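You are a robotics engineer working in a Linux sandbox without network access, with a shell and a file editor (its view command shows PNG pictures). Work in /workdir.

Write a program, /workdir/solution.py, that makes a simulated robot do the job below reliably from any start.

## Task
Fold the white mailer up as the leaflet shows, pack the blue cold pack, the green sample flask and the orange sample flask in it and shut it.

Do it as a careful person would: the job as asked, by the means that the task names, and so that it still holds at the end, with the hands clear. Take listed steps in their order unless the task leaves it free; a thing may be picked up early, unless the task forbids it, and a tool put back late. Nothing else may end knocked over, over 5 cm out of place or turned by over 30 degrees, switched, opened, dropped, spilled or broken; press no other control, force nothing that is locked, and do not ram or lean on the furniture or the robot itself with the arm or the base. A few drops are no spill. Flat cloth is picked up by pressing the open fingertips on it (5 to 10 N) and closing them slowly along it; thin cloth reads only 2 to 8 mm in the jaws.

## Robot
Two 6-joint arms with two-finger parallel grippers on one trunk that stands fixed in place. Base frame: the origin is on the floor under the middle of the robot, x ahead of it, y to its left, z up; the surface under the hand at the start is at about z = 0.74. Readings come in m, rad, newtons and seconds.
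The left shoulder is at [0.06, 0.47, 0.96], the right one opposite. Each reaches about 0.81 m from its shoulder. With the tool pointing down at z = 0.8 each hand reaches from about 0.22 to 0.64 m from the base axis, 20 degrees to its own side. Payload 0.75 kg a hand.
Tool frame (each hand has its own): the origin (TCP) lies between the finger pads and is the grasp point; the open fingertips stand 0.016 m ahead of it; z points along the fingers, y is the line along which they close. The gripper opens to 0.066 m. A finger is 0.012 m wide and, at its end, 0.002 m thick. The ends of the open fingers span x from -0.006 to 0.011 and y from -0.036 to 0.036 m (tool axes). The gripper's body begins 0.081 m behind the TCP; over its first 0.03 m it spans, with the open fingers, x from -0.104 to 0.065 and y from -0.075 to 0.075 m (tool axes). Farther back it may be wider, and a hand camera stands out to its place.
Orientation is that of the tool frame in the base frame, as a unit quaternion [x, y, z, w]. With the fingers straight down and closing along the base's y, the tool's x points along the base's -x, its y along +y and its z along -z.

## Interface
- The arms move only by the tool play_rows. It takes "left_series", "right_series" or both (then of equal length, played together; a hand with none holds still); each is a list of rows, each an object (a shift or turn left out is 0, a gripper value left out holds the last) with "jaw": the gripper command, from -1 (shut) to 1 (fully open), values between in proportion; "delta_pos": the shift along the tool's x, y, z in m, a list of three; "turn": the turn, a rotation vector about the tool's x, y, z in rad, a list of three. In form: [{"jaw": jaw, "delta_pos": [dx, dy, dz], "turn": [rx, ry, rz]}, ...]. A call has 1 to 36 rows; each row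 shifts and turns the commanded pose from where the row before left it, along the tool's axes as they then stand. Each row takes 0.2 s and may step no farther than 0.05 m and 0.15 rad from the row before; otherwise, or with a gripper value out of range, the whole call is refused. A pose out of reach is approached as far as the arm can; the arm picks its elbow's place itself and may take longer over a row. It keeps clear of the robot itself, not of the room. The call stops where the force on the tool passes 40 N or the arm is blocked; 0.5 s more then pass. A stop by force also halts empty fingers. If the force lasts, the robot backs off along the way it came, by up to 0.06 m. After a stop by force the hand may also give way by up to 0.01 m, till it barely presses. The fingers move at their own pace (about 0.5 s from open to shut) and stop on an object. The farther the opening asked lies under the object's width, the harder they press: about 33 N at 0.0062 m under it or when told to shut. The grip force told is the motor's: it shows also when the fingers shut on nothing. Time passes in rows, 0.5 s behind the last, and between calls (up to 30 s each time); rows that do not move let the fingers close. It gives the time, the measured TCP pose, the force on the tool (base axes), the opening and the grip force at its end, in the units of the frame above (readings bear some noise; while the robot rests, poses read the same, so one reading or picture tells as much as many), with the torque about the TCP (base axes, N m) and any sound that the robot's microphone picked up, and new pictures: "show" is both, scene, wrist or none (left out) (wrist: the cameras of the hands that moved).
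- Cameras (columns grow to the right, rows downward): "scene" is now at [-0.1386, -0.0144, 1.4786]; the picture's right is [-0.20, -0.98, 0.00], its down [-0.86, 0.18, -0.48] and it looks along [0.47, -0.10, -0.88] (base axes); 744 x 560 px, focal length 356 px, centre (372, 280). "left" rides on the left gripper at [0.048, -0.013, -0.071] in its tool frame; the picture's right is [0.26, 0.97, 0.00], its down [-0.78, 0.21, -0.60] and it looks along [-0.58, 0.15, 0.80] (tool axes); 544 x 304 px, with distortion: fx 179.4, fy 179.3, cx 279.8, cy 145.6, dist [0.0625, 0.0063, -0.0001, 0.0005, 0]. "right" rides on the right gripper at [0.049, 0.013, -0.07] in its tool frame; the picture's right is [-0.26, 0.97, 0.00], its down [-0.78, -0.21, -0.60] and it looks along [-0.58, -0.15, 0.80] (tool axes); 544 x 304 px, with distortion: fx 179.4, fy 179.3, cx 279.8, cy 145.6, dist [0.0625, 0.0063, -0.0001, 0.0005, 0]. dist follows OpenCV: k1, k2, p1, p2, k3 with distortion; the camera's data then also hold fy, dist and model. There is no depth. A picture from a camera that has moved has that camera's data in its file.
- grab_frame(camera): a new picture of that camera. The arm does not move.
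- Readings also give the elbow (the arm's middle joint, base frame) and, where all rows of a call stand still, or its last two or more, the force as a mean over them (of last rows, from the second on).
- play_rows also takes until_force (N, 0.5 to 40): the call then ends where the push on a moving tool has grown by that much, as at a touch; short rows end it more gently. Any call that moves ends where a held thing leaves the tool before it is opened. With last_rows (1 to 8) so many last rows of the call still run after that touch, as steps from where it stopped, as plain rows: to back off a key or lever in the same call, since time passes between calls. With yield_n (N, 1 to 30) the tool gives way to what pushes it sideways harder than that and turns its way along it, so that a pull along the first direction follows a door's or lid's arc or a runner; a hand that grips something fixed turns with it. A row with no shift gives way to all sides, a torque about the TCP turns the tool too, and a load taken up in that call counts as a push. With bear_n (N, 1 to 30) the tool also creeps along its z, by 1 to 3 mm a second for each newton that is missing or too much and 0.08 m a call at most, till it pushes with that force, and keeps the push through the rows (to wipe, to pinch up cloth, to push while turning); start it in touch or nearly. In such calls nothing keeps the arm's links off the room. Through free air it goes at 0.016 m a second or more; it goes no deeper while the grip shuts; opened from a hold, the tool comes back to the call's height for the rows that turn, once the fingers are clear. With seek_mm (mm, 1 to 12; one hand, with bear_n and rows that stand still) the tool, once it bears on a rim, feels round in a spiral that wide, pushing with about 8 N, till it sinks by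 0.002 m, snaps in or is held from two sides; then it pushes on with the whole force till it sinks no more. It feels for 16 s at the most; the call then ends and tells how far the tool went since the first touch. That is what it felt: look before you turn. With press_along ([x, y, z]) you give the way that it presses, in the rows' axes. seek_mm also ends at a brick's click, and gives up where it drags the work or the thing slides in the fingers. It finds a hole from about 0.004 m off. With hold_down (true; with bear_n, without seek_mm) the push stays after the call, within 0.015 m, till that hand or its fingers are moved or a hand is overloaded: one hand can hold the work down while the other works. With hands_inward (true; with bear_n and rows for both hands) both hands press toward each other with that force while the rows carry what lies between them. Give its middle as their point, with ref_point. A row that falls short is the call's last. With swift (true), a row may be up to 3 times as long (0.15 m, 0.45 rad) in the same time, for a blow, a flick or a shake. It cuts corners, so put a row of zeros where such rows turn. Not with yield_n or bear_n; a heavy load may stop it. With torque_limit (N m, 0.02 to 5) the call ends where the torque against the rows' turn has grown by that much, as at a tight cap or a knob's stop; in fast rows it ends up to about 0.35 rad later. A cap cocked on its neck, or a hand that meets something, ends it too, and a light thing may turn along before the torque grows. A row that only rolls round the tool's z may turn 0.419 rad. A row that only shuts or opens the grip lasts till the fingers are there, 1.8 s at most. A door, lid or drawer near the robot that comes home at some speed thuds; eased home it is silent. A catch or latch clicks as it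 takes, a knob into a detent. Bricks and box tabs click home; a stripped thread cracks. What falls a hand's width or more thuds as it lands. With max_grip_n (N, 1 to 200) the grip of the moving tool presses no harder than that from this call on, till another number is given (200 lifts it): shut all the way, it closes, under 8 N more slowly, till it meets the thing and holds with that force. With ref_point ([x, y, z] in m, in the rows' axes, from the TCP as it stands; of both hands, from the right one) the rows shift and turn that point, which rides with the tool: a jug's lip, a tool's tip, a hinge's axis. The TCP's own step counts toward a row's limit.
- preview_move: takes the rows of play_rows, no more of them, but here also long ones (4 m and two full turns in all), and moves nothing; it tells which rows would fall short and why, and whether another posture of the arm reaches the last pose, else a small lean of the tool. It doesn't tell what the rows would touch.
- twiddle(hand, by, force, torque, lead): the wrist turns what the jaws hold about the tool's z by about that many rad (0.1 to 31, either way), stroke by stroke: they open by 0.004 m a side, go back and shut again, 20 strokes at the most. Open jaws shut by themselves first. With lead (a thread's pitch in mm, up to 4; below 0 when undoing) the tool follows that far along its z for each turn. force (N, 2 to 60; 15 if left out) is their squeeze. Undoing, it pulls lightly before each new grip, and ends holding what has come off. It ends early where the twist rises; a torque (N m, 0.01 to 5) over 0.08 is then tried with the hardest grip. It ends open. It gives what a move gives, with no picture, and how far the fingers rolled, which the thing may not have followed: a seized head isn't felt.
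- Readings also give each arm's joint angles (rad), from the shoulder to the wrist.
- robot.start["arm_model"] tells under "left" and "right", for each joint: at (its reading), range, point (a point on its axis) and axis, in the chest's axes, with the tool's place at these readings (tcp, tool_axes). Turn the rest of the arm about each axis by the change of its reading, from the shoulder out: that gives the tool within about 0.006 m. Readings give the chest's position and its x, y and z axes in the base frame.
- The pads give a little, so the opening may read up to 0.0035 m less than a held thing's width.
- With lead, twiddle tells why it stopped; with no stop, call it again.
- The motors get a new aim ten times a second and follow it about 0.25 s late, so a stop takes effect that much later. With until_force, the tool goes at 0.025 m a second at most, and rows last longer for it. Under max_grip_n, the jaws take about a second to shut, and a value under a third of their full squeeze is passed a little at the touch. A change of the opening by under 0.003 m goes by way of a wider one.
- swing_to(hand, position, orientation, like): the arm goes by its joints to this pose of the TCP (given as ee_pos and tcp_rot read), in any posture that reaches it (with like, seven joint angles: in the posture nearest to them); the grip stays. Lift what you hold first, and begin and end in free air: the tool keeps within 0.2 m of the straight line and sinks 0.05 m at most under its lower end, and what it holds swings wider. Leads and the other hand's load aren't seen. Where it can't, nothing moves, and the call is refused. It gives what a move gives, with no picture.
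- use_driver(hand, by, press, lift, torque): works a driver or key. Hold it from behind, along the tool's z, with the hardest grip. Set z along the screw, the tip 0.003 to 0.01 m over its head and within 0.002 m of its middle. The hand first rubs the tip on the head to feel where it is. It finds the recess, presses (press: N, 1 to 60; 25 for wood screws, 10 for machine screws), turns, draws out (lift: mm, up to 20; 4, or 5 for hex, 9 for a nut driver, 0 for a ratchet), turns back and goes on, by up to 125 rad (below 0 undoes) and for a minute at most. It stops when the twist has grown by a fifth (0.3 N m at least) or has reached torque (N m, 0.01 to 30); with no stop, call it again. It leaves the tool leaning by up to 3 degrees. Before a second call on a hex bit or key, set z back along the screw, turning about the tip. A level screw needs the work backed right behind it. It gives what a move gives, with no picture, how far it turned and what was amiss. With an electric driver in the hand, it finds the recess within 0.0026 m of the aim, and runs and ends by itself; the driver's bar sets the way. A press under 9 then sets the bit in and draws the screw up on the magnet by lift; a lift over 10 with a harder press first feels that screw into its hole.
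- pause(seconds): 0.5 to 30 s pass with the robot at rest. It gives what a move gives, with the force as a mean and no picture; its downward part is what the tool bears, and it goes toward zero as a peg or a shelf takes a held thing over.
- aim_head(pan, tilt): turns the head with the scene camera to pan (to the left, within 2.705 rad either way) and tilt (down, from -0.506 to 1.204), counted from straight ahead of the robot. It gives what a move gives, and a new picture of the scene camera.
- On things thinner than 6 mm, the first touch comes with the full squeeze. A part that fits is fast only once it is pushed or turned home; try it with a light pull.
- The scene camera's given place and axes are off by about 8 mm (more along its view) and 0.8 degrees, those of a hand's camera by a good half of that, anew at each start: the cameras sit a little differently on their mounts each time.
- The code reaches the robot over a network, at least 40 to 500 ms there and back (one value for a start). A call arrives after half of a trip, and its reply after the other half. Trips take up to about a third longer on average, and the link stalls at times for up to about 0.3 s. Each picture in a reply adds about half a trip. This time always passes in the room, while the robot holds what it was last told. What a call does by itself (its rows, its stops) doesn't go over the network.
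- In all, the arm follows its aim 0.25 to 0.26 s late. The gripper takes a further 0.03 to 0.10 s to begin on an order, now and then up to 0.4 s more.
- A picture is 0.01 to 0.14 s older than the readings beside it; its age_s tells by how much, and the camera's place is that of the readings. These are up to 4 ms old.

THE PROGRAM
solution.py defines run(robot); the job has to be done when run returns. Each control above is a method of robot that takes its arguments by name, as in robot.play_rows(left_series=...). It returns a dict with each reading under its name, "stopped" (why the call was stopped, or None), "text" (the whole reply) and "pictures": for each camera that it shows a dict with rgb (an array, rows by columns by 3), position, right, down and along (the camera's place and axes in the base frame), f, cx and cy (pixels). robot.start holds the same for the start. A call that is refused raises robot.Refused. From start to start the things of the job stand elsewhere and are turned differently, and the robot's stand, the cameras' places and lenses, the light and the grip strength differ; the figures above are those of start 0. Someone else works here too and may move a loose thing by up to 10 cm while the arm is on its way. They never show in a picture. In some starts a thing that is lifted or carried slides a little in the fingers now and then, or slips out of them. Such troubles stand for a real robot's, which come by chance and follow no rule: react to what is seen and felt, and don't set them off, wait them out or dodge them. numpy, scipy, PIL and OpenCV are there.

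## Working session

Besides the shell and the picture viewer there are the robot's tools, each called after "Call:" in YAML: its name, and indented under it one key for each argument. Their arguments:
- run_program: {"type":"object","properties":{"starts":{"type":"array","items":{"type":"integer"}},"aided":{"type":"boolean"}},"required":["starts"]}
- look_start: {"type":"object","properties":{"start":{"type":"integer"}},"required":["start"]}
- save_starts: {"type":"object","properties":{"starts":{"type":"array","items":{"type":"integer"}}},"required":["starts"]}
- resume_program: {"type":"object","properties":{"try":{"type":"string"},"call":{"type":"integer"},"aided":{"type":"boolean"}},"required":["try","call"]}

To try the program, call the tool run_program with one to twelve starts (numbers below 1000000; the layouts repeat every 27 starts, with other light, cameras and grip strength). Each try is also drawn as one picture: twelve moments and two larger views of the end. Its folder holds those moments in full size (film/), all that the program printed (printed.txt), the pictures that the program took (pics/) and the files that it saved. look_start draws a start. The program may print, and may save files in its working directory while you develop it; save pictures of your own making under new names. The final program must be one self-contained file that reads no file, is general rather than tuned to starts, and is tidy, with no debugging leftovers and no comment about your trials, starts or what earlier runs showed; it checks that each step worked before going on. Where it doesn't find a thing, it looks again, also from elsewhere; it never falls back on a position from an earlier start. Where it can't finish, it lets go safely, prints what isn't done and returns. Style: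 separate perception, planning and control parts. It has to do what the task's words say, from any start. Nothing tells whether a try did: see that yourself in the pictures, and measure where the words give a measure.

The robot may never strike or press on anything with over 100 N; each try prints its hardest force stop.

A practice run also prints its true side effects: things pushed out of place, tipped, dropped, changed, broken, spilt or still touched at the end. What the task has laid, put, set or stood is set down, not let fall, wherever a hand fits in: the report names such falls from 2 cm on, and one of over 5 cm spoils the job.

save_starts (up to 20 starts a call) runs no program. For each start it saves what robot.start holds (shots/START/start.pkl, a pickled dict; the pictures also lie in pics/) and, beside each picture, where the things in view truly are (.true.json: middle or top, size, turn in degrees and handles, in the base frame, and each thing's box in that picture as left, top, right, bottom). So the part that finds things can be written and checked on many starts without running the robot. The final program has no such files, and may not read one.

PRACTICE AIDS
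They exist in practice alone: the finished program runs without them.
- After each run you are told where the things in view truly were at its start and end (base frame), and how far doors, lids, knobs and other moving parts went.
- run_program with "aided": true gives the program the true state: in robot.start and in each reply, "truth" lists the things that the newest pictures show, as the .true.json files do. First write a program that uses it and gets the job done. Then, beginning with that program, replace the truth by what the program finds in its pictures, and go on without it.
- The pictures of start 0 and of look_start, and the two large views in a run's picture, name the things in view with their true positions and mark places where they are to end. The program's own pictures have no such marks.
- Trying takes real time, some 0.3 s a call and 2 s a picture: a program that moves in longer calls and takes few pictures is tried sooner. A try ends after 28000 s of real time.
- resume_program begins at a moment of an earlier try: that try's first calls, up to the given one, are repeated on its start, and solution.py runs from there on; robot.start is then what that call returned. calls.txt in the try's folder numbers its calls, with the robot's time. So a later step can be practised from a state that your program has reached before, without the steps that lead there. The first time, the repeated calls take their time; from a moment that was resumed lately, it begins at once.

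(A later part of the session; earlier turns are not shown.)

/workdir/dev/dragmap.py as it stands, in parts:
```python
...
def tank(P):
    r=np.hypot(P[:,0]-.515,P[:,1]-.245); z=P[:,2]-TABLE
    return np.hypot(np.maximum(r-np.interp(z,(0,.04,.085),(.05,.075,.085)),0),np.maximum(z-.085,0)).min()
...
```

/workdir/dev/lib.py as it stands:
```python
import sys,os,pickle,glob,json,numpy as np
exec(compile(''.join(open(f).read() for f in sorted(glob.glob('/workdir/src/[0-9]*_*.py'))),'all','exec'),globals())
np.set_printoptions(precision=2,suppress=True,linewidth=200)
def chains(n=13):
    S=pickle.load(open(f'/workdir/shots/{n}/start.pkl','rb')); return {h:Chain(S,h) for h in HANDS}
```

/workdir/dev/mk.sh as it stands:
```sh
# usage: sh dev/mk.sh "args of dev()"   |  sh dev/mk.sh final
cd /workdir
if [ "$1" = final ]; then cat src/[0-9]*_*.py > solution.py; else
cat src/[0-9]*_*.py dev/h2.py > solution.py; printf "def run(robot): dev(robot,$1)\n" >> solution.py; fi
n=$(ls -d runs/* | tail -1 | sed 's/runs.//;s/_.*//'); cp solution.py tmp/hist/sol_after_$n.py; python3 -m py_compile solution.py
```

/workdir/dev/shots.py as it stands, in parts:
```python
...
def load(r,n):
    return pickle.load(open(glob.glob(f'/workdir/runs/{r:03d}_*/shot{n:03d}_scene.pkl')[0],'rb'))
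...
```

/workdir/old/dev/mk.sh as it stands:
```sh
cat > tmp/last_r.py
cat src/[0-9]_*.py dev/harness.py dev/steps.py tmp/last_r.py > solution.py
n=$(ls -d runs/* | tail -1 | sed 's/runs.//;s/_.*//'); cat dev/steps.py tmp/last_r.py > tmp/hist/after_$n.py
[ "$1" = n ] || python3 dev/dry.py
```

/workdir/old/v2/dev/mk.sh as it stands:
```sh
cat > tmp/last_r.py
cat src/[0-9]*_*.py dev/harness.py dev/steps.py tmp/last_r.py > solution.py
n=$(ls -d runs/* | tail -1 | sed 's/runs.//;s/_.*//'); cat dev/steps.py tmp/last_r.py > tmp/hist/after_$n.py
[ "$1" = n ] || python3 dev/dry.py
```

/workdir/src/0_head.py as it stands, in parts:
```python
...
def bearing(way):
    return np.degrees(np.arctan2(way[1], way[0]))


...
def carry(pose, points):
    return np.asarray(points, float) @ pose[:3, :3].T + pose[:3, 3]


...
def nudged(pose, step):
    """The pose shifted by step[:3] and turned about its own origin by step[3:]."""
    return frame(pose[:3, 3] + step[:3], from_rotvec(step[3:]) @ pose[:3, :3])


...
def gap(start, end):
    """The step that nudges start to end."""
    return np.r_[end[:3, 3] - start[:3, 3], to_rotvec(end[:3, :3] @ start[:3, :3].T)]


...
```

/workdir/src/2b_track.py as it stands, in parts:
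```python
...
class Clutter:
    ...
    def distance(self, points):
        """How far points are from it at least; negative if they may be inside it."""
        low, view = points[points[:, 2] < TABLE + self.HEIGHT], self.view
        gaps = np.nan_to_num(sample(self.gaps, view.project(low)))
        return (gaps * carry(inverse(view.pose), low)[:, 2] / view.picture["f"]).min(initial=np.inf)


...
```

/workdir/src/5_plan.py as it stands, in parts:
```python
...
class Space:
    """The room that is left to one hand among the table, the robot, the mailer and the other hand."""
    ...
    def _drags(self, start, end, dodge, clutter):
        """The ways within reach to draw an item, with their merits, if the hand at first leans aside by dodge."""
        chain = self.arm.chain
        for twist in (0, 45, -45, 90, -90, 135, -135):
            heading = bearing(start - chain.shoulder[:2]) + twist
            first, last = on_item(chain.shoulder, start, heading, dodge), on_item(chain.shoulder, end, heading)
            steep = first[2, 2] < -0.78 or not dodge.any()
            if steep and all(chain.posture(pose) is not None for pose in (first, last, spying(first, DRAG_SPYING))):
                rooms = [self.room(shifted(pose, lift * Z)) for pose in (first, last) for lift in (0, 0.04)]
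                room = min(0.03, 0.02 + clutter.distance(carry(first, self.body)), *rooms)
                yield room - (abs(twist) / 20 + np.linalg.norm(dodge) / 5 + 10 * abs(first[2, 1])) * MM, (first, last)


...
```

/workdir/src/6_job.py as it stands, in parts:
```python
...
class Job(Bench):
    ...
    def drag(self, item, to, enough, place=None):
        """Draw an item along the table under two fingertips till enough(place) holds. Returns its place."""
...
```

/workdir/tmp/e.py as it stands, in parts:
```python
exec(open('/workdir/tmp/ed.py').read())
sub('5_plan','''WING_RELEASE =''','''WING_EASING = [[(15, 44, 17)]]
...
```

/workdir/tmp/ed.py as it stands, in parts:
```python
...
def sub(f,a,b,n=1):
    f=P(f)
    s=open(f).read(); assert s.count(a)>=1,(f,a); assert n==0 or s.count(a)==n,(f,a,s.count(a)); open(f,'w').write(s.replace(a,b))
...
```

```bash
cd /workdir; cat dev/h2.py; cat src/0_head.py
```

```text
# ------------------------------------------------------------------ dev harness
import sys, os, pickle, time, glob, traceback
np.set_printoptions(precision=1, suppress=True, linewidth=220)
SHORT={'front wall':'F','back wall':'B','left front ear':'LFe','right front ear':'RFe','left back ear':'LBe','right back ear':'RBe','left outer wall':'Lo','left wall top':'Lt','left inner wall':'Li','right outer wall':'Ro','right wall top':'Rt','right inner wall':'Ri','lid':'lid','left lid wing':'Lw','right lid wing':'Rw','tuck flap':'flap'}
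LONG={'F':'front','B':'back','LFe':'left front ear','RFe':'right front ear','LBe':'left back ear','RBe':'right back ear','Lo':'left outer','Lt':'left top','Li':'left inner','Ro':'right outer','Rt':'right top','Ri':'right inner','lid':'lid','Lw':'left wing','Rw':'right wing','flap':'flap'}
ABBR={v:k for k,v in LONG.items()}; ABBR['floor']='tip'
PIV={'left outer wall':(0,93),'right outer wall':(0,-93),'back wall':(59,0),'front wall':(-59,0)}
def tplace(r):
    T={t['name']:t for t in r.get('truth',[])}
    if 'white mailer' not in T: return None
    m=T['white mailer']; A=[(0,0)]; B=[m['centre'][:2]]
    for k,v in PIV.items():
        if 'white mailer '+k in T: A.append(v); B.append(T['white mailer '+k]['pivot'][:2])
    A=np.array(A)*MM; B=np.array(B); a=A-A.mean(0); b=B-B.mean(0)
    yaw=np.degrees(np.arctan2((a[:,0]*b[:,1]-a[:,1]*b[:,0]).sum(),(a*b).sum())) if len(A)>2 else wrap(m['yaw']+90)
    return np.r_[B.mean(0)-turn(Z,yaw)[:2,:2]@A.mean(0),yaw]
def tang(r):
    T={t['name']:t for t in r.get('truth',[])}
    return {v:T['white mailer '+k]['now'] for k,v in SHORT.items() if 'white mailer '+k in T}
def pl(p): return '-' if p is None else f'({p[0]*1e3:.0f} {p[1]*1e3:.0f} {p[2]:.1f})'
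class H: inject=(); job=None; n=0; last={}; t=0; out=None; gauge=None; watch=(); stage=''; t0=time.time(); px=None
def log(*a): print(*a,file=H.out,flush=True)
def gauged(p):
    if p is None or H.gauge is None: return p
    T=H.gauge@on_table(p); return np.r_[T[:2,3],bearing(T[:,0])]
def where(depth=2):
    fs=[f for f in traceback.extract_stack()[:-1] if f.name in JOBFN]
    return '>'.join(f.name for f in fs[-depth:])
def tstr(r):
    p=tplace(r); T={t['name']:t for t in r.get('truth',[])}
    return pl(gauged(p))+(f" tilt {T['white mailer']['tilt']}" if p is not None and T['white mailer']['tilt']>1 else '')+''.join(f' {k}={v:.0f}' for k,v in tang(r).items() if abs(v)>=1.5)
class Proxy:
    def __init__(s,robot): s._r=robot; s.start=robot.start; s.Refused=robot.Refused
    def __getattr__(s,name):
        f=getattr(s._r,name)
        def call(**k):
            job=H.job; w=where(); watch=name=='play_rows' and any(x in where(9).split('>') for x in H.watch)
            r=f(**k,**({'show':'scene'} if watch else {})); H.n+=1; H.last=r; H.t=r.get('time_s',H.t)
            if name=='play_rows' and job:
                o=f"  #{H.n} {w}"; P=gauged(tplace(r)) if watch else None
                if P is None and job.mailer: P=job.place
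                inb=(lambda p:(carry(inverse(on_table(P)),p)*1e3).round().astype(int)) if P is not None else (lambda p:((p-TABLE*Z)*1e3).round().astype(int))
                for h,a in job.arms.items():
                    if h+'_series' in k:
                        a.take(r); o+=f" {h[0].upper()}{len(k[h+'_series'])} {inb(a.tip)} e{inb(a.tip)-inb(carry(a.goal,TIP))} F{a.force.round().astype(int)} w{a.width:.1f}"
                    elif np.linalg.norm(r[h+'_ft_force'])>22 and watch: o+=f" ({h[0]}F{np.round(r[h+'_ft_force']).astype(int)})"
                extra=[l[:150] for l in r['text'].split('\n') if any(x in l for x in ('heard','out of reach'))]
                if r.get('stopped'): extra.append(r['stopped'][:110])
                log(re.sub(' +',' ',o).replace('[ ','['),tstr(r) if watch else '',*(['!!']+extra if extra else []))
            if r.get('pictures') and job:
                for c,p in r['pictures'].items():
                    pose=job.rig.scene_pose if c=='scene' else job.arms[c].pose@job.rig.mounts[c]
                    pickle.dump(dict(n=H.n,cam=c,pic=p,pose=pose,truth=r.get('truth'),arms={h:(a.pose,a.width*MM,a.q) for h,a in job.arms.items()},gauge=H.gauge,
                        mailer=job.mailer and (job.place,job.mailer.folds)),open(f'shot{H.n:03d}_{c}.pkl','wb'))
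            if name=='play_rows':
                for inj in H.inject:
                    if inj[0] in where(9).split('>') and (len(inj)<3 or inj[2] in where(9)):
                        inj[1]-=1
                        if inj[1]==0:
                            for a in job.arms.values(): a.take(r)
                            job.right.holds=job.right.holds and (job.right.holds if len(inj)<4 else 'x'); log(f'T #{H.n} INJECTED',where(4)); raise Trouble('injected')
            return r
        return call
JOBFN={k for c in (Bench,Job) for k in vars(c)}-{'run','attempt','__init__'}
class Pk(pickle.Pickler):
    def persistent_id(s,o):
        if isinstance(o,Proxy): return 'robot'
        if isinstance(o,Item): return 'item:'+o.name
        if isinstance(o,type) and globals().get(o.__name__) is o and o.__module__==Job.__module__: return 'cls:'+o.__name__
class Up(pickle.Unpickler):
    def persistent_load(s,i):
        return H.px if i=='robot' else globals()[i[4:]] if i[:4]=='cls:' else next(x for x in ITEMS if x.name==i[5:])
def checkpoint(job,index):
    r=job.rig.robot.pause(seconds=.5)
    with open(f'ck{H.n:03d}.pkl','wb') as f: Pk(f).dump(dict(job=job,index=index,n=H.n,gauge=H.gauge))
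    pickle.dump(np.r_[r['left_ee_pos'],r['right_ee_pos'],r['time_s']*1e-4],open(f'key{H.n:03d}.pkl','wb'))
def _wrap(cls,name):
    def deco(g):
        f=getattr(cls,name); setattr(cls,name,lambda s,*a,**k: g(f,s,*a,**k))
    return deco
@_wrap(Tracker,'locate')
def _(f,s,*a):
    r=f(s,*a); H.misfits=getattr(H,'misfits',[])+[round(r[1],3)]; return r
@_wrap(Bench,'look')
def _(f,job,doubts=(),*a,**k):
    H.misfits=[]
    try: f(job,doubts,*a,**k)
    finally:
        p=gauged(tplace(H.last)); A=tang(H.last)
        log(f'L #{H.n} t{H.t:.0f} {where(3).replace(">look","")}',pl(job.place),'err',pl(None if p is None else job.place-p),*[f"{ABBR[c]}={job.mailer.folds[c]:.0f}/{A.get(ABBR[c],np.nan):.0f}" for c in dict(doubts)],'mis',*H.misfits,'|',
            *[f'{k}={v:.0f}' for k,v in A.items() if LONG[k] not in dict(doubts) and abs(v-job.mailer.folds[LONG[k]])>4])
_spot=spot_item
def spot_item(view,palette,item,*a):
    r=_spot(view,palette,item,*a); t=[t for t in H.last.get('truth',[]) if t['name'] in item.name]; p=gauged([*t[0]['centre'][:2],t[0]['yaw']]) if t else None
    log(f'I #{H.n}',item.name.split()[1],list(H.last.get('pictures',[])),pl(r),'true',pl(p),t[0]['tilt'] if t else ''); return r
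_require=require
def require(c,complaint):
    if not c: log(f'T #{H.n} TROUBLE {where(4)}: {complaint}')
    _require(c,complaint)
@_wrap(Space,'route')
def _(f,s,pose):
    t=time.time(); r=f(s,pose); qs=[s.arm.goal_q]+r; ends=[(at[:3,3],s._rooms(at)) for at in (s.arm.goal,pose)]; lack=max(s._lack(a,b,ends) for a,b in zip(qs,qs[1:]))
    if lack>.004 or len(r)>1: log(('R ' if lack>.01 else '  ')+f'route {where()} {s.arm.hand} legs {len(r)} lack {lack*1e3:.0f} ends {[round(e[1][0]*1e3) for e in ends]} {time.time()-t:.1f}s')
    return r
def layout(s):
    p=tplace(s)
    if p is None: return None
    return min((np.linalg.norm(p[:2]-q[:2]),n) for n,q in pickle.load(open('/workdir/dev/layouts.pkl','rb')).items())[1]
def dev(robot,stop=None,watch=(),tries=5,n=None,inject={}):
    H.out=open('log.txt','w'); H.px=Proxy(robot); H.watch=watch; first=0; s=robot.start
    if s['time_s']>5:
        key=np.r_[s['left_ee_pos'],s['right_ee_pos'],s['time_s']*1e-4]
        d,f=min((np.linalg.norm(pickle.load(open(f,'rb'))-key),f) for f in glob.glob('/workdir/runs/*/key*.pkl'))
        ck=Up(open(f.replace('key','ck'),'rb')).load(); job,first,H.n,H.gauge=ck['job'],ck['index'],ck['n'],ck['gauge']; log('S resumed',f,round(d,4)); job.__dict__.setdefault('last_seen',job.mailer)
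        for a in job.arms.values(): a.take(s)
    else: job=Job(H.px)
    H.inject=[list(i) for i in inject.get(layout(s) if s['time_s']<5 else None,inject.get('all',()))]
    H.job=job; steps=job.steps(); stop=first+n if n else stop
    for i,(name,step) in list(enumerate(steps))[first:stop]:
        if i>first: checkpoint(job,i)
        log(f'S ck#{H.n} t{H.t:.0f} real {time.time()-H.t0:.0f} step {i}: {name}')
        count=[0]
        def once():
            count[0]+=1
            if count[0]>tries: raise StopIteration
            try: return step()
            except (ArithmeticError,ValueError,cv2.error): log('T NUMERIC',traceback.format_exc()); raise
        try: c=job.attempt(once)
        except StopIteration: c='gave up'
        except Exception: log('T CRASH',traceback.format_exc()); return
        if i==0 and not c and tplace(H.last) is not None: H.gauge=on_table(job.place)@inverse(on_table(tplace(H.last))); log('S blank',pl(job.place),'true',pl(tplace(H.last)))
        if c: log('T FAILED',name,c); print('FAILED',name,c); return
    if stop: checkpoint(job,stop)
    job.rig.view('scene'); log(f'S END ck#{H.n-1} t{H.t:.0f} real {time.time()-H.t0:.0f}',tstr(H.last))
"""Fold the white mailer, pack the cold pack and both flasks into it, and shut it.

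Parts: geometry, the mailer's model, perception, kinematics, control, planning, and the job.
Lengths are metres and angles of creases and turns are degrees. Poses are 4 x 4 matrices.
The mailer's own frame lies on the table under the middle of its floor: u points to the
lid, v to the left and w up.
"""
import itertools
import re

import cv2
import numpy as np
from scipy import ndimage, optimize, spatial
from scipy.spatial.transform import Rotation

TABLE = 0.74
HANDS = ("left", "right")
MM = 0.001


class Trouble(Exception):
    """A step of the job that could not be done."""


def require(condition, complaint):
    if not condition:
        raise Trouble(complaint)


# ----------------------------------------------------------------------------------------
# Geometry
# ----------------------------------------------------------------------------------------

X, Y, Z = np.eye(3)
NONE = np.zeros(3)


def unit(v):
    v = np.asarray(v, float)
    return v / np.linalg.norm(v, axis=-1, keepdims=True)


def cos_sin(degrees):
    return np.array([np.cos(np.radians(degrees)), np.sin(np.radians(degrees))])


def bearing(way):
    return np.degrees(np.arctan2(way[1], way[0]))


def between(start, end, count):
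    """So many even steps after start, up to end."""
    return np.linspace(start, end, count + 1)[1:]


def blend(at, table):
    """The values between the rows of a table, where its first column reads at."""
    first, *columns = np.transpose(table)
    return [np.interp(at, first, column) for column in columns]


def from_rotvec(v):
    return cv2.Rodrigues(np.asarray(v, float))[0]


def to_rotvec(matrix):
    return Rotation.from_matrix(matrix).as_rotvec()


def turn(axis, degrees):
    return from_rotvec(np.asarray(axis, float) * np.radians(degrees))


def frame(position=(0, 0, 0), rotation=np.eye(3)):
    pose = np.eye(4)
    pose[:3, :3], pose[:3, 3] = rotation, position
    return pose


def inverse(pose):
    return frame(-pose[:3, :3].T @ pose[:3, 3], pose[:3, :3].T)


def carry(pose, points):
    return np.asarray(points, float) @ pose[:3, :3].T + pose[:3, 3]


def shifted(pose, by):
    return frame(pose[:3, 3] + by, pose[:3, :3])


def nudged(pose, step):
    """The pose shifted by step[:3] and turned about its own origin by step[3:]."""
    return frame(pose[:3, 3] + step[:3], from_rotvec(step[3:]) @ pose[:3, :3])


def about(point, axis, degrees):
    """The motion that turns about an axis through a point."""
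    rotation = turn(axis, degrees)
    return frame(point - rotation @ point, rotation)


def gap(start, end):
    """The step that nudges start to end."""
    return np.r_[end[:3, 3] - start[:3, 3], to_rotvec(end[:3, :3] @ start[:3, :3].T)]


def on_table(place):
    """The pose of a place (x, y, yaw) on the table."""
    return frame([place[0], place[1], TABLE], turn(Z, place[2]))


def wrap(degrees, period=360):
    return (degrees + period / 2) % period - period / 2


def close_to(place, other, mm, degrees):
    return np.hypot(*np.subtract(place, other)[:2]) < mm * MM and abs(wrap(place[2] - other[2])) < degrees
```

```bash
cd /workdir; cat > dev/tank.py <<'EOF'
import sys,glob,pickle
for d in sorted(glob.glob(f'/workdir/runs/{sys.argv[1]}*')):
    last=None; o=[]
    for f in sorted(glob.glob(d+'/shot*.pkl')):
        s=pickle.load(open(f,'rb'))
        for t in s['truth'] or []:
            if t['name']=='milk tank':
                k=(tuple(round(x,3) for x in t['centre']),t['yaw'],t['tilt'])
                if k!=last: o.append((s['n'],k)); last=k
    print(d[-14:],o)
EOF
python3 dev/tank.py 120
```

```text
/120_start2000 [(3, ((0.515, 0.245, 0.782), -90.0, 0)), (63, ((0.51, 0.238, 0.782), -88.0, 0))]
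/120_start2003 [(3, ((0.515, 0.245, 0.782), -90.0, 0)), (65, ((0.513, 0.241, 0.782), -91.0, 0))]
/120_start2009 [(3, ((0.515, 0.245, 0.782), -90.0, 0)), (71, ((0.511, 0.239, 0.782), -91.0, 0))]
```

```bash
cd /workdir; awk '/step 4/,/step 5/' runs/120_start2000/log.txt | cut -c1-200; sed -n '/^class Clutter/,/^$/p' src/2*.py; grep -n "class Clutter" -A32 src/2b_track.py src/2a_percept.py | cut -d- -f3- | head -60; cat > tmp/dm2.py <<'EOF'
src=open('/workdir/dev/dragmap.py').read().split("F={")[0]
exec(src)
for st,en in (((.5,.107),(.57,.03)),((.5,.107),(.52,.05)),((.5,.107),(.38,-.02))):
    a=A['left']; sp=Space(a,A['right'],m,28); P=sp.drag(np.array(st),np.array(en),c)
    path=[nudged(P[0],k*gap(P[0],P[1])) for k in np.linspace(0,1,8)]
    print(st,en,[ (round(np.degrees(np.arccos(-p[2,2]))),round(bearing(p[:3,2])),round(bearing(-p[:3,0]))) for p in P],[round(tank(carry(q,sp.body))*1e3) for q in path],[round(c.distance(carry(q,sp.body))*1e3) for q in path])
EOF
python3 tmp/dm2.py 120_start2000
```

```text
S ck#55 t88 real 52 step 4: drag the green sample flask (0.57, 0.03)
I #56 green ['scene'] (503 107 252.5) true (499 108 -100.1) 0
 #57 confirm>travel L18 [232 287 118] e[0 0 -2] F[-15 13 -1] w66.1 
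I #58 green ['left'] (499 109 260.0) true (499 108 -100.1) 0
 #59 drag>draw_item L5 [234 311 26] e[1 -2 -1] F[4 -3 2] w27.6 
 #60 drag>draw_item L2 [233 313 17] e[0 0 -2] F[-4 1 7] w27.7 
 #61 drag>draw_item L11 [273 257 79] e[-1 1 -4] F[12 -9 -4] w28.1 
 #62 rest>travel L18 [57 413 222] e[-2 0 2] F[6 -7 1] w65.9 
I #63 green ['scene'] (574 31 248.8) true (569 33 -100.1) 0
S ck#64 t104 real 61 step 5: drag the green sample flask (0.48, 0.02)
class Clutter:
    """What else is around: all that a view shows besides the bare table, the blank and the items.

src/2b_track.py:116:class Clutter:
    """What else is around: all that a view shows besides the bare table, the blank and the items.

    It has to be reckoned with anywhere along its rays, up to the height of a hand's fingers.
    """

    HEIGHT = 0.105

    def __init__(self, view, palette, blank):
        known = [PLATE, *map(blank.corners, PANELS)]
        for item in ITEMS:
            place = spot_item(view, palette, item)
            known += [] if place is None else item.bodies(place)
        taken = grown(grown(~(palette.bare(view) | grown(cover(view, known), 4)), -3), 3)
        self.view, self.gaps = view, ndimage.distance_transform_edt(~taken) - ndimage.distance_transform_edt(taken)

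    def distance(self, points):
        """How far points are from it at least; negative if they may be inside it."""
        low, view = points[points[:, 2] < TABLE + self.HEIGHT], self.view
        gaps = np.nan_to_num(sample(self.gaps, view.project(low)))
        return (gaps * carry(inverse(view.pose), low)[:, 2] / view.picture["f"]).min(initial=np.inf)


class Tracker:
    """Follows the mailer's place and folds in the scene camera's pictures."""

    def __init__(self, view, arms, palette, blank):
        """Note from a view of the flat blank what else in the room looks like card."""
        self.palette, self.pale = palette, False
        self.pale = grown(grown(self.evidence(view, arms) > 0.5, -1) & ~grown(silhouette(view, blank), 6), 5)

    def evidence(self, view, arms):
        hidden = grown(cover(view, [PLATE, *arms]), 2)
(0.5, 0.107) (0.57, 0.03) [(4, -40, 95), (31, -41, 91)] [17, 25, 17, 9, 1, 0, 0, 0] [12, 20, -46, -54, -50, -46, -43, -43]
(0.5, 0.107) (0.52, 0.05) [(4, -40, 95), (16, -42, 94)] [17, 24, 26, 23, 20, 16, 13, 9] [12, 19, 26, 32, -32, -41, -46, -39]
(0.5, 0.107) (0.38, -0.02) [(4, -40, 95), (7, -57, 95)] [17, 32, 32, 32, 39, 57, 78, 101] [12, 28, 44, 62, 80, 94, 95, 100]
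```

```bash
cd /workdir; cat tmp/ed.py; python3 - <<'EOF'
exec(open('/workdir/tmp/ed.py').read())
sub('5_plan','''                room = min(0.03, 0.02 + clutter.distance(carry(first, self.body)), *rooms)
''','''                room = min(0.03, *rooms, *(0.02 + clutter.distance(carry(pose, self.body)) for pose in (first, last)))
''')
EOF
sh dev/mk.sh ""; python3 tmp/dm2.py 120_start2000; timeout 550 python3 dev/dragmap.py 118_start2000
```

```text
import re
def P(f): return f if '/' in f else f'/workdir/src/{f}.py'
def sub(f,a,b,n=1):
    f=P(f)
    s=open(f).read(); assert s.count(a)>=1,(f,a); assert n==0 or s.count(a)==n,(f,a,s.count(a)); open(f,'w').write(s.replace(a,b))
def cut(f,a,b,new):
    """replace from marker a up to (not including) marker b"""
    f=P(f); s=open(f).read(); i=s.index(a); j=len(s) if b is None else s.index(b,i+1); open(f,'w').write(s[:i]+new+s[j:])
(0.5, 0.107) (0.57, 0.03) [(16, 30, -40), (31, -41, -39)] [19, 23, 28, 27, 26, 29, 34, 38] [11, 14, 16, 18, 20, 26, 33, 37]
(0.5, 0.107) (0.52, 0.05) [(16, 30, -40), (16, -42, -39)] [19, 22, 26, 30, 28, 27, 27, 29] [11, 14, 17, 20, 23, 25, 22, 26]
(0.5, 0.107) (0.38, -0.02) [(4, -40, 95), (7, -57, 95)] [17, 32, 32, 32, 39, 57, 78, 101] [12, 28, 44, 62, 80, 94, 95, 100]
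      0.30           0.34           0.38           0.42           0.46           0.50           0.54           0.58           0.62           0.66           
 0.16 l30>90 99 0s   l0>0 37 0s     l0>0 22 0s     l15>45 28 0s   l30>45 21 1s                                 l35>26 0 1s    l21>-71 0 0s   l31>-55 0 0s   
 0.14 l15>90 99 0s   l0>0 46 0s     l0>0 35 0s     l0>0 30 0s     l15>45 29 0s   l30>44 23 1s   l32>32 6 1s    l23>7 3 1s     l24>-31 0 0s   l36>-29 0 0s   
 0.10 l0>0 95 0s     l0>0 73 0s     l0>0 46 0s     l0>0 25 0s     l0>0 22 0s     l5>-40 23 0s   l20>10 17 1s   l38>15 20 1s   l37>-10 0 0s   l42>-32 0 0s   
 0.05 l0>0 99 0s     l0>0 99 0s     l0>0 77 0s     l1>-49 56 0s   l6>-46 39 0s   l12>-44 34 0s  l19>-41 31 0s  l30>-39 26 0s  l40>-37 10 0s  l48>-35 14 0s  
 0.00 r0>0 98 0s     r0>0 98 0s     r4>56 90 0s    r8>53 89 0s    r14>50 94 0s   r21>47 96 0s   r31>44 99 0s   r40>42 99 0s   r48>40 99 0s   NONE           
-0.06 r0>0 98 0s     r0>0 99 0s     r15>-135 95 0s r0>0 99 0s     r16>-28 97 1s  r10>43 98 0s   r24>2 99 0s    r33>11 99 0s   r38>36 99 0s   r48>34 99 0s   
-0.12 r0>0 99 0s     r15>-45 99 0s  r30>-45 99 1s  r0>0 97 1s     r15>-90 99 1s  r2>38 99 1s    r33>-30 99 1s  r37>-19 99 1s  r33>6 99 0s    r38>30 99 0s   
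      0.30           0.34           0.38           0.42           0.46           0.50           0.54           0.58           0.62           0.66           
-0.33 r0>0 99 0s     r0>0 99 0s     r0>0 99 0s     r0>0 99 0s     r0>0 99 0s     r15>0 99 0s    r30>0 99 1s    r30>0 99 1s    r35>2 99 1s    r29>6 99 0s    
-0.42 r0>0 99 0s     r0>0 99 0s     r0>0 99 0s     r0>0 99 0s     r0>0 99 0s     r0>0 99 0s     r15>0 99 0s    r30>0 99 1s    r32>42 99 1s   r39>35 99 1s   
-0.50 r30>-90 99 1s  r30>-90 99 1s  r30>-90 99 1s  r30>-90 99 1s  r30>-90 99 1s  r30>-90 99 1s  r30>-90 99 1s  r15>-90 99 1s  r17>-40 99 1s  r10>-3 99 1s   
```

Call:
run_program:
  starts: [2000,2003,2012,2013,2014,2015,2016,2017,2018,2019,2020,2021]
  aided: true

```text
start 2000: the program ran to its end; ended at 695 s after 452 calls; force stops 0; side effects: none; picture: runs/121_start2000/film.png
truly, at the start (base frame, m): white mailer middle [0.281, -0.218, 0.741], turned -87.0 degrees; blue cold pack middle [0.355, 0.085, 0.748], turned -21.0 degrees; white mailer inside top [0.285, -0.218, 0.743], turned -87.0 degrees; green sample flask middle [0.485, 0.019, 0.749], turned -100.0 degrees; orange sample flask middle [0.426, -0.479, 0.749], turned -119.0 degrees; white mailer left inner wall middle [0.27, -0.006, 0.741], turned to 0.0 degrees (shut 90.0, open 0.0); white mailer left wall top middle [0.272, -0.046, 0.741], turned to 0.0 degrees (shut 90.0, open 0.0); white mailer left outer wall middle [0.274, -0.087, 0.741], turned to -0.0 degrees (shut 90.0, open 0.0); white mailer left back ear middle [0.37, -0.096, 0.741], turned to 0.0 degrees (shut 90.0, open 0.0); white mailer right back ear middle [0.382, -0.329, 0.741], turned to 0.0 degrees (shut 90.0, open 0.0); white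 mailer right wall top middle [0.29, -0.389, 0.741], turned to 0.0 degrees (shut 90.0, open 0.0); white mailer right outer wall middle [0.288, -0.349, 0.741], turned to -0.0 degrees (shut 90.0, open 0.0); white mailer right inner wall middle [0.293, -0.43, 0.741], turned to 0.0 degrees (shut 90.0, open 0.0); white mailer left lid wing middle [0.466, -0.098, 0.741], turned to 0.0 degrees (shut 90.0, open 0.0); white mailer right lid wing middle [0.478, -0.317, 0.741], turned to 0.0 degrees (shut 90.0, open 0.0); white mailer back wall middle [0.378, -0.213, 0.741], turned to -0.0 degrees (shut 90.0, open 0.0)
truly, at the end (base frame, m): white mailer middle [0.361, -0.086, 0.741], turned -91.0 degrees; white mailer inside top [0.365, -0.086, 0.743], turned -91.0 degrees; green sample flask middle [0.363, -0.055, 0.752], turned -2.0 degrees; yellow cream spout middle [0.291, 0.262, 0.76], turned -55.0 degrees; white mailer left wall top middle [0.363, 0.004, 0.817], turned to 90.3 degrees (shut 90.0, open 0.0); white mailer left outer wall middle [0.363, 0.008, 0.779], turned to 89.6 degrees (shut 90.0, open 0.0); white mailer left inner wall middle [0.363, 0.001, 0.78], turned to 89.1 degrees (shut 90.0, open 0.0); white mailer left lid wing middle [0.366, -0.006, 0.786], turned to 93.6 degrees (shut 90.0, open 0.0); milk tank middle [0.515, 0.245, 0.782], turned -90.0 degrees; white mailer right wall top middle [0.36, -0.176, 0.817], turned to 89.1 degrees (shut 90.0, open 0.0); orange float middle [0.325, 0.415, 0.75], turned -90.0 degrees; brass bowl nut middle [0.215, 0.4, 0.746], turned -180.0 degrees; white mailer lid middle [0.362, -0.086, 0.814], turned to 91.9 degrees (shut 90.0, open 0.0); white mailer right outer wall middle [0.36, -0.179, 0.779], turned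 to 89.6 degrees (shut 90.0, open 0.0); white mailer right inner wall middle [0.36, -0.172, 0.78], turned to 90.3 degrees (shut 90.0, open 0.0); white mailer right lid wing middle [0.362, -0.166, 0.786], turned to 93.5 degrees (shut 90.0, open 0.0)
truly, parts that move: white mailer left inner wall turns from 90 (shut) to 0 (open) degrees: 0 at the start, -0.4 to 110.3 on the way, 89.1 at the end; white mailer left wall top turns from 90 (shut) to 0 (open) degrees: 0 at the start, -0.8 to 94.8 on the way, 90.3 at the end; white mailer left outer wall turns from 90 (shut) to 0 (open) degrees: -0 at the start, -1.3 to 90.3 on the way, 89.6 at the end; white mailer left back ear turns from 90 (shut) to 0 (open) degrees: 0 at the start, -71.6 to 139.4 on the way, 89.5 at the end; white mailer right back ear turns from 90 (shut) to 0 (open) degrees: 0 at the start, -71.6 to 161.8 on the way, 89.5 at the end; white mailer right wall top turns from 90 (shut) to 0 (open) degrees: 0 at the start, -0.2 to 96 on the way, 89.1 at the end; white mailer right outer wall turns from 90 (shut) to 0 (open) degrees: -0 at the start, -0.1 to 90.3 on the way, 89.6 at the end; white mailer right inner wall turns from 90 (shut) to 0 (open) degrees: 0 at the start, -0.2 to 110.9 on the way, 90.3 at the end

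start 2003: the program ran to its end; ended at 795 s after 450 calls; force stops 0; side effects: none; picture: runs/121_start2003/film.png
truly, at the start (base frame, m): white mailer middle [0.253, -0.186, 0.741], turned -77.0 degrees; blue cold pack middle [0.399, 0.07, 0.748], turned -16.0 degrees; white mailer inside top [0.257, -0.185, 0.743], turned -77.0 degrees; green sample flask middle [0.589, 0.01, 0.749], turned -73.0 degrees; orange sample flask middle [0.438, -0.397, 0.749], turned -132.0 degrees; white mailer left back ear middle [0.321, -0.052, 0.741], turned to 0.0 degrees (shut 90.0, open 0.0); white mailer left wall top middle [0.216, -0.018, 0.741], turned to 0.0 degrees (shut 90.0, open 0.0); white mailer left outer wall middle [0.225, -0.058, 0.741], turned to -0.0 degrees (shut 90.0, open 0.0); white mailer left inner wall middle [0.207, 0.021, 0.741], turned to 0.0 degrees (shut 90.0, open 0.0); white mailer left lid wing middle [0.416, -0.037, 0.741], turned to 0.0 degrees (shut 90.0, open 0.0); white mailer back wall middle [0.348, -0.165, 0.741], turned to -0.0 degrees (shut 90.0, open 0.0); white mailer lid middle [0.44, -0.145, 0.741], turned to -0.0 degrees (shut 90.0, open 0.0); white mailer right inner wall middle [0.299, -0.393, 0.741], turned to 0.0 degrees (shut 90.0, open 0.0); white mailer right wall top middle [0.29, -0.354, 0.741], turned to 0.0 degrees (shut 90.0, open 0.0); white mailer tuck flap middle [0.529, -0.125, 0.741], turned to -0.0 degrees (shut 90.0, open 0.0); white mailer right outer wall middle [0.282, -0.314, 0.741], turned to -0.0 degrees (shut 90.0, open 0.0)
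truly, at the end (base frame, m): white mailer middle [0.355, -0.081, 0.741], turned -93.0 degrees; green sample flask middle [0.355, -0.05, 0.752], turned -5.0 degrees; orange sample flask middle [0.356, -0.104, 0.769], turned -2.0 degrees; yellow cream spout middle [0.291, 0.262, 0.76], turned -55.0 degrees; white mailer left wall top middle [0.36, 0.009, 0.816], turned to 91.8 degrees (shut 90.0, open 0.0); white mailer left outer wall middle [0.36, 0.012, 0.779], turned to 89.6 degrees (shut 90.0, open 0.0); milk tank middle [0.515, 0.245, 0.782], turned -90.0 degrees; white mailer left inner wall middle [0.36, 0.005, 0.779], turned to 87.7 degrees (shut 90.0, open 0.0); orange float middle [0.325, 0.415, 0.75], turned -90.0 degrees; white mailer right wall top middle [0.35, -0.171, 0.816], turned to 90.5 degrees (shut 90.0, open 0.0); brass bowl nut middle [0.215, 0.4, 0.746], turned -180.0 degrees; white mailer lid middle [0.356, -0.081, 0.814], turned to 91.7 degrees (shut 90.0, open 0.0); white mailer right outer wall middle [0.35, -0.175, 0.779], turned to 89.6 degrees (shut 90.0, open 0.0); white mailer right inner wall middle [0.35, -0.168, 0.779], turned to 88.9 degrees (shut 90.0, open 0.0); white mailer right lid wing middle [0.353, -0.161, 0.786], turned to 95.2 degrees (shut 90.0, open 0.0); blue float chamber middle [0.47, 0.415, 0.758], turned -90.0 degrees
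truly, parts that move: white mailer left back ear turns from 90 (shut) to 0 (open) degrees: 0 at the start, -72 to 139.4 on the way, 89.5 at the end; white mailer left wall top turns from 90 (shut) to 0 (open) degrees: 0 at the start, -1 to 96.8 on the way, 91.8 at the end; white mailer left outer wall turns from 90 (shut) to 0 (open) degrees: -0 at the start, -0.6 to 90.4 on the way, 89.6 at the end; white mailer left inner wall turns from 90 (shut) to 0 (open) degrees: 0 at the start, 0 to 110 on the way, 87.7 at the end; white mailer left lid wing turns from 90 (shut) to 0 (open) degrees: 0 at the start, -8 to 172 on the way, 94.8 at the end; white mailer back wall turns from 90 (shut) to 0 (open) degrees: -0 at the start, -1.6 to 161 on the way, 90.6 at the end; white mailer lid turns from 90 (shut) to 0 (open) degrees: -0 at the start, -23 to 91.7 on the way, 91.7 at the end; white mailer right inner wall turns from 90 (shut) to 0 (open) degrees: 0 at the start, -0.2 to 110.3 on the way, 88.9 at the end

start 2012: the program ran to its end; ended at 790 s after 482 calls; force stops 0; side effects: none; picture: runs/121_start2012/film.png
truly, at the start (base frame, m): white mailer middle [0.305, -0.209, 0.741], turned -90.0 degrees; blue cold pack middle [0.378, 0.101, 0.748], turned -3.0 degrees; white mailer inside top [0.309, -0.209, 0.743], turned -90.0 degrees; green sample flask middle [0.512, 0.029, 0.749], turned -82.0 degrees; orange sample flask middle [0.557, -0.465, 0.749], turned -121.0 degrees; white mailer left inner wall middle [0.305, 0.003, 0.741], turned to 0.0 degrees (shut 90.0, open 0.0); white mailer left wall top middle [0.305, -0.037, 0.741], turned to 0.0 degrees (shut 90.0, open 0.0); white mailer left outer wall middle [0.305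, -0.078, 0.741], turned to -0.0 degrees (shut 90.0, open 0.0); white mailer left front ear middle [0.21, -0.092, 0.741], turned to -0.0 degrees (shut 90.0, open 0.0); white mailer right inner wall middle [0.305, -0.421, 0.741], turned to 0.0 degrees (shut 90.0, open 0.0); white mailer right wall top middle [0.305, -0.381, 0.741], turned to 0.0 degrees (shut 90.0, open 0.0); white mailer left back ear middle [0.4, -0.093, 0.741], turned to 0.0 degrees (shut 90.0, open 0.0); white mailer right outer wall middle [0.305, -0.34, 0.741], turned to -0.0 degrees (shut 90.0, open 0.0); white mailer right back ear middle [0.4, -0.325, 0.741], turned to 0.0 degrees (shut 90.0, open 0.0); white mailer right lid wing middle [0.496, -0.319, 0.741], turned to 0.0 degrees (shut 90.0, open 0.0); white mailer right front ear middle [0.21, -0.325, 0.741], turned to -0.0 degrees (shut 90.0, open 0.0)
truly, at the end (base frame, m): white mailer middle [0.36, -0.084, 0.741], turned -92.0 degrees; white mailer inside top [0.364, -0.084, 0.743], turned -92.0 degrees; green sample flask middle [0.361, -0.053, 0.752], turned -1.0 degrees; yellow cream spout middle [0.291, 0.262, 0.76], turned -55.0 degrees; white mailer left wall top middle [0.362, 0.006, 0.816], turned to 90.4 degrees (shut 90.0, open 0.0); milk tank middle [0.515, 0.245, 0.782], turned -90.0 degrees; white mailer left outer wall middle [0.362, 0.009, 0.779], turned to 89.6 degrees (shut 90.0, open 0.0); white mailer left inner wall middle [0.362, 0.002, 0.78], turned to 89.0 degrees (shut 90.0, open 0.0); white mailer left back ear middle [0.395, 0.005, 0.778], turned to 89.5 degrees (shut 90.0, open 0.0); white mailer right wall top middle [0.357, -0.175, 0.817], turned to 88.4 degrees (shut 90.0, open 0.0); orange float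 middle [0.325, 0.415, 0.75], turned -90.0 degrees; brass bowl nut middle [0.215, 0.4, 0.746], turned -180.0 degrees; white mailer right outer wall middle [0.357, -0.178, 0.779], turned to 89.6 degrees (shut 90.0, open 0.0); white mailer lid middle [0.362, -0.084, 0.814], turned to 93.0 degrees (shut 90.0, open 0.0); white mailer right inner wall middle [0.357, -0.171, 0.78], turned to 91.1 degrees (shut 90.0, open 0.0); white mailer right lid wing middle [0.361, -0.164, 0.786], turned to 94.0 degrees (shut 90.0, open 0.0)
truly, parts that move: white mailer left inner wall turns from 90 (shut) to 0 (open) degrees: 0 at the start, 0 to 109.6 on the way, 89 at the end; white mailer left wall top turns from 90 (shut) to 0 (open) degrees: 0 at the start, -0.8 to 98.3 on the way, 90.4 at the end; white mailer left outer wall turns from 90 (shut) to 0 (open) degrees: -0 at the start, -0.8 to 90.3 on the way, 89.6 at the end; white mailer left front ear turns from 90 (shut) to 0 (open) degrees: -0 at the start, -0 to 155 on the way, 89.5 at the end; white mailer right inner wall turns from 90 (shut) to 0 (open) degrees: 0 at the start, -0.2 to 110.7 on the way, 91.1 at the end; white mailer right wall top turns from 90 (shut) to 0 (open) degrees: 0 at the start, -0.2 to 95.1 on the way, 88.4 at the end; white mailer left back ear turns from 90 (shut) to 0 (open) degrees: 0 at the start, -71.2 to 143.5 on the way, 89.5 at the end; white mailer right outer wall turns from 90 (shut) to 0 (open) degrees: -0 at the start, -0.1 to 90.3 on the way, 89.6 at the end

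start 2013: the program ran to its end; ended at 792 s after 467 calls; force stops 1, the hardest at 40 N; side effects: none; picture: runs/121_start2013/film.png
truly, at the start (base frame, m): white mailer middle [0.259, -0.212, 0.741], turned -75.0 degrees; blue cold pack middle [0.411, 0.067, 0.748], turned -23.0 degrees; white mailer inside top [0.263, -0.211, 0.743], turned -75.0 degrees; green sample flask middle [0.589, 0.0, 0.749], turned -82.0 degrees; orange sample flask middle [0.558, -0.398, 0.749], turned -108.0 degrees; white mailer right wall top middle [0.302, -0.379, 0.741], turned to 0.0 degrees (shut 90.0, open 0.0); white mailer right outer wall middle [0.292, -0.339, 0.741], turned to -0.0 degrees (shut 90.0, open 0.0); white mailer right inner wall middle [0.312, -0.417, 0.741], turned to 0.0 degrees (shut 90.0, open 0.0); white mailer right back ear middle [0.38, -0.301, 0.741], turned to 0.0 degrees (shut 90.0, open 0.0); white mailer left lid wing middle [0.416, -0.058, 0.741], turned to 0.0 degrees (shut 90.0, open 0.0); white mailer left back ear middle [0.322, -0.076, 0.741], turned to 0.0 degrees (shut 90.0, open 0.0); white mailer right front ear middle [0.196, -0.349, 0.741], turned to -0.0 degrees (shut 90.0, open 0.0); white mailer right lid wing middle [0.472, -0.271, 0.741], turned to 0.0 degrees (shut 90.0, open 0.0); white mailer back wall middle [0.353, -0.188, 0.741], turned to -0.0 degrees (shut 90.0, open 0.0); white mailer left inner wall middle [0.206, -0.007, 0.741], turned to 0.0 degrees (shut 90.0, open 0.0); white mailer left wall top middle [0.216, -0.046, 0.741], turned to 0.0 degrees (shut 90.0, open 0.0)
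truly, at the end (base frame, m): white mailer middle [0.364, -0.084, 0.741], turned -91.0 degrees; blue cold pack middle [0.364, -0.117, 0.751], turned -1.0 degrees; green sample flask middle [0.367, -0.052, 0.752], turned -1.0 degrees; yellow cream spout middle [0.291, 0.262, 0.76], turned -55.0 degrees; white mailer left wall top middle [0.367, 0.006, 0.816], turned to 90.9 degrees (shut 90.0, open 0.0); milk tank middle [0.515, 0.245, 0.782], turned -90.0 degrees; white mailer left outer wall middle [0.367, 0.01, 0.779], turned to 89.6 degrees (shut 90.0, open 0.0); white mailer left inner wall middle [0.367, 0.003, 0.779], turned to 88.6 degrees (shut 90.0, open 0.0); orange float middle [0.325, 0.415, 0.75], turned -90.0 degrees; white mailer right wall top middle [0.362, -0.174, 0.817], turned to 89.3 degrees (shut 90.0, open 0.0); brass bowl nut middle [0.215, 0.4, 0.746], turned -180.0 degrees; white mailer lid middle [0.365, -0.084, 0.814], turned to 91.6 degrees (shut 90.0, open 0.0); white mailer right outer wall middle [0.362, -0.177, 0.779], turned to 89.6 degrees (shut 90.0, open 0.0); white mailer right inner wall middle [0.362, -0.17, 0.78], turned to 90.2 degrees (shut 90.0, open 0.0); white mailer right lid wing middle [0.365, -0.164, 0.786], turned to 94.4 degrees (shut 90.0, open 0.0); blue float chamber middle [0.47, 0.415, 0.758], turned -90.0 degrees
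truly, parts that move: white mailer right wall top turns from 90 (shut) to 0 (open) degrees: 0 at the start, -0.3 to 96.1 on the way, 89.3 at the end; white mailer right outer wall turns from 90 (shut) to 0 (open) degrees: -0 at the start, -0 to 90.3 on the way, 89.6 at the end; white mailer right inner wall turns from 90 (shut) to 0 (open) degrees: 0 at the start, -0.3 to 110.1 on the way, 90.2 at the end; white mailer right back ear turns from 90 (shut) to 0 (open) degrees: 0 at the start, -74 to 157.5 on the way, 89.5 at the end; white mailer left lid wing turns from 90 (shut) to 0 (open) degrees: 0 at the start, -8.8 to 172 on the way, 94.2 at the end; white mailer left back ear turns from 90 (shut) to 0 (open) degrees: 0 at the start, -74 to 142.1 on the way, 89.5 at the end; white mailer right front ear turns from 90 (shut) to 0 (open) degrees: -0 at the start, -0 to 164.2 on the way, 89.5 at the end; white mailer right lid wing turns from 90 (shut) to 0 (open) degrees: 0 at the start, -0.9 to 172 on the way, 94.4 at the end

start 2014: the program ran to its end; ended at 605 s after 361 calls; force stops 1, the hardest at 40 N; side effects: none; picture: runs/121_start2014/film.png
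truly, at the start (base frame, m): white mailer middle [0.282, -0.19, 0.741], turned -74.0 degrees; blue cold pack middle [0.41, 0.106, 0.748], turned -11.0 degrees; white mailer inside top [0.286, -0.189, 0.743], turned -74.0 degrees; green sample flask middle [0.511, 0.045, 0.749], turned -74.0 degrees; orange sample flask middle [0.501, -0.394, 0.749], turned -79.0 degrees; white mailer left back ear middle [0.341, -0.051, 0.741], turned to 0.0 degrees (shut 90.0, open 0.0); white mailer left lid wing middle [0.434, -0.03, 0.741], turned to 0.0 degrees (shut 90.0, open 0.0); white mailer left wall top middle [0.234, -0.025, 0.741], turned to 0.0 degrees (shut 90.0, open 0.0); white mailer left outer wall middle [0.245, -0.064, 0.741], turned to -0.0 degrees (shut 90.0, open 0.0); white mailer left inner wall middle [0.222, 0.014, 0.741], turned to 0.0 degrees (shut 90.0, open 0.0); white mailer back wall middle [0.375, -0.162, 0.741], turned to -0.0 degrees (shut 90.0, open 0.0); white mailer lid middle [0.466, -0.136, 0.741], turned to -0.0 degrees (shut 90.0, open 0.0); white mailer right back ear middle [0.406, -0.274, 0.741], turned to 0.0 degrees (shut 90.0, open 0.0); white mailer right outer wall middle [0.319, -0.315, 0.741], turned to -0.0 degrees (shut 90.0, open 0.0); white mailer right wall top middle [0.331, -0.355, 0.741], turned to 0.0 degrees (shut 90.0, open 0.0); white mailer right inner wall middle [0.342, -0.393, 0.741], turned to 0.0 degrees (shut 90.0, open 0.0)
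truly, at the end (base frame, m): white mailer middle [0.304, -0.131, 0.741], turned -84.0 degrees; blue cold pack middle [0.41, 0.106, 0.748], turned -11.0 degrees; white mailer inside top [0.307, -0.131, 0.743], turned -84.0 degrees; green sample flask middle [0.511, 0.045, 0.749], turned -74.0 degrees; orange sample flask middle [0.464, -0.471, 0.749], turned -79.0 degrees; yellow cream spout middle [0.291, 0.262, 0.76], turned -55.0 degrees; white mailer right lid wing middle [0.403, -0.232, 0.87], turned to -0.6 degrees (shut 90.0, open 0.0); white mailer left lid wing middle [0.381, -0.013, 0.87], turned to 0.2 degrees (shut 90.0, open 0.0); white mailer right inner wall middle [0.324, -0.342, 0.742], turned to 0.1 degrees (shut 90.0, open 0.0); white mailer left wall top middle [0.289, 0.012, 0.801], turned to 36.1 degrees (shut 90.0, open 0.0); white mailer right wall top middle [0.32, -0.302, 0.742], turned to 0.1 degrees (shut 90.0, open 0.0); white mailer left inner wall middle [0.293, -0.022, 0.818], turned to 73.2 degrees (shut 90.0, open 0.0); milk tank middle [0.515, 0.245, 0.782], turned -90.0 degrees; white mailer right back ear middle [0.391, -0.237, 0.775], turned to -25.6 degrees (shut 90.0, open 0.0); white mailer right outer wall middle [0.316, -0.262, 0.741], turned to -0.0 degrees (shut 90.0, open 0.0); white mailer left outer wall middle [0.292, -0.013, 0.769], turned to 47.9 degrees (shut 90.0, open 0.0)
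truly, parts that move: white mailer left back ear turns from 90 (shut) to 0 (open) degrees: 0 at the start, -64.2 to 135.5 on the way, 79.8 at the end; white mailer left lid wing turns from 90 (shut) to 0 (open) degrees: 0 at the start, 0 to 1.6 on the way, 0.2 at the end; white mailer left wall top turns from 90 (shut) to 0 (open) degrees: 0 at the start, -0.7 to 68 on the way, 36.1 at the end; white mailer left outer wall turns from 90 (shut) to 0 (open) degrees: -0 at the start, -1.1 to 90.6 on the way, 47.9 at the end; white mailer left inner wall turns from 90 (shut) to 0 (open) degrees: 0 at the start, -0.4 to 122.9 on the way, 73.2 at the end; white mailer back wall turns from 90 (shut) to 0 (open) degrees: -0 at the start, -0.2 to 159.1 on the way, 79.7 at the end; white mailer lid turns from 90 (shut) to 0 (open) degrees: -0 at the start, -21.6 to 10.6 on the way, -6 at the end; white mailer right back ear turns from 90 (shut) to 0 (open) degrees: 0 at the start, -64.2 to 0.2 on the way, -25.6 at the end
FAILED fold the left wall over its ears the left wall has sprung back

start 2015: the program ran to its end; ended at 649 s after 434 calls; force stops 0; side effects: none; picture: runs/121_start2015/film.png
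truly, at the start (base frame, m): white mailer middle [0.275, -0.233, 0.741], turned -82.0 degrees; blue cold pack middle [0.444, 0.109, 0.748], turned -2.0 degrees; white mailer inside top [0.279, -0.233, 0.743], turned -82.0 degrees; green sample flask middle [0.553, -0.033, 0.749], turned -50.0 degrees; orange sample flask middle [0.421, -0.457, 0.749], turned -93.0 degrees; white mailer right outer wall middle [0.292, -0.363, 0.741], turned to -0.0 degrees (shut 90.0, open 0.0); white mailer right wall top middle [0.298, -0.404, 0.741], turned to 0.0 degrees (shut 90.0, open 0.0); white mailer right back ear middle [0.385, -0.336, 0.741], turned to 0.0 degrees (shut 90.0, open 0.0); white mailer right inner wall middle [0.303, -0.444, 0.741], turned to 0.0 degrees (shut 90.0, open 0.0); white mailer left inner wall middle [0.247, -0.023, 0.741], turned to 0.0 degrees (shut 90.0, open 0.0); white mailer left back ear middle [0.354, -0.105, 0.741], turned to 0.0 degrees (shut 90.0, open 0.0); white mailer left wall top middle [0.253, -0.063, 0.741], turned to 0.0 degrees (shut 90.0, open 0.0); white mailer left outer wall middle [0.258, -0.103, 0.741], turned to -0.0 degrees (shut 90.0, open 0.0); white mailer left lid wing middle [0.45, -0.099, 0.741], turned to 0.0 degrees (shut 90.0, open 0.0); white mailer right front ear middle [0.196, -0.361, 0.741], turned to -0.0 degrees (shut 90.0, open 0.0); white mailer right lid wing middle [0.479, -0.317, 0.741], turned to 0.0 degrees (shut 90.0, open 0.0)
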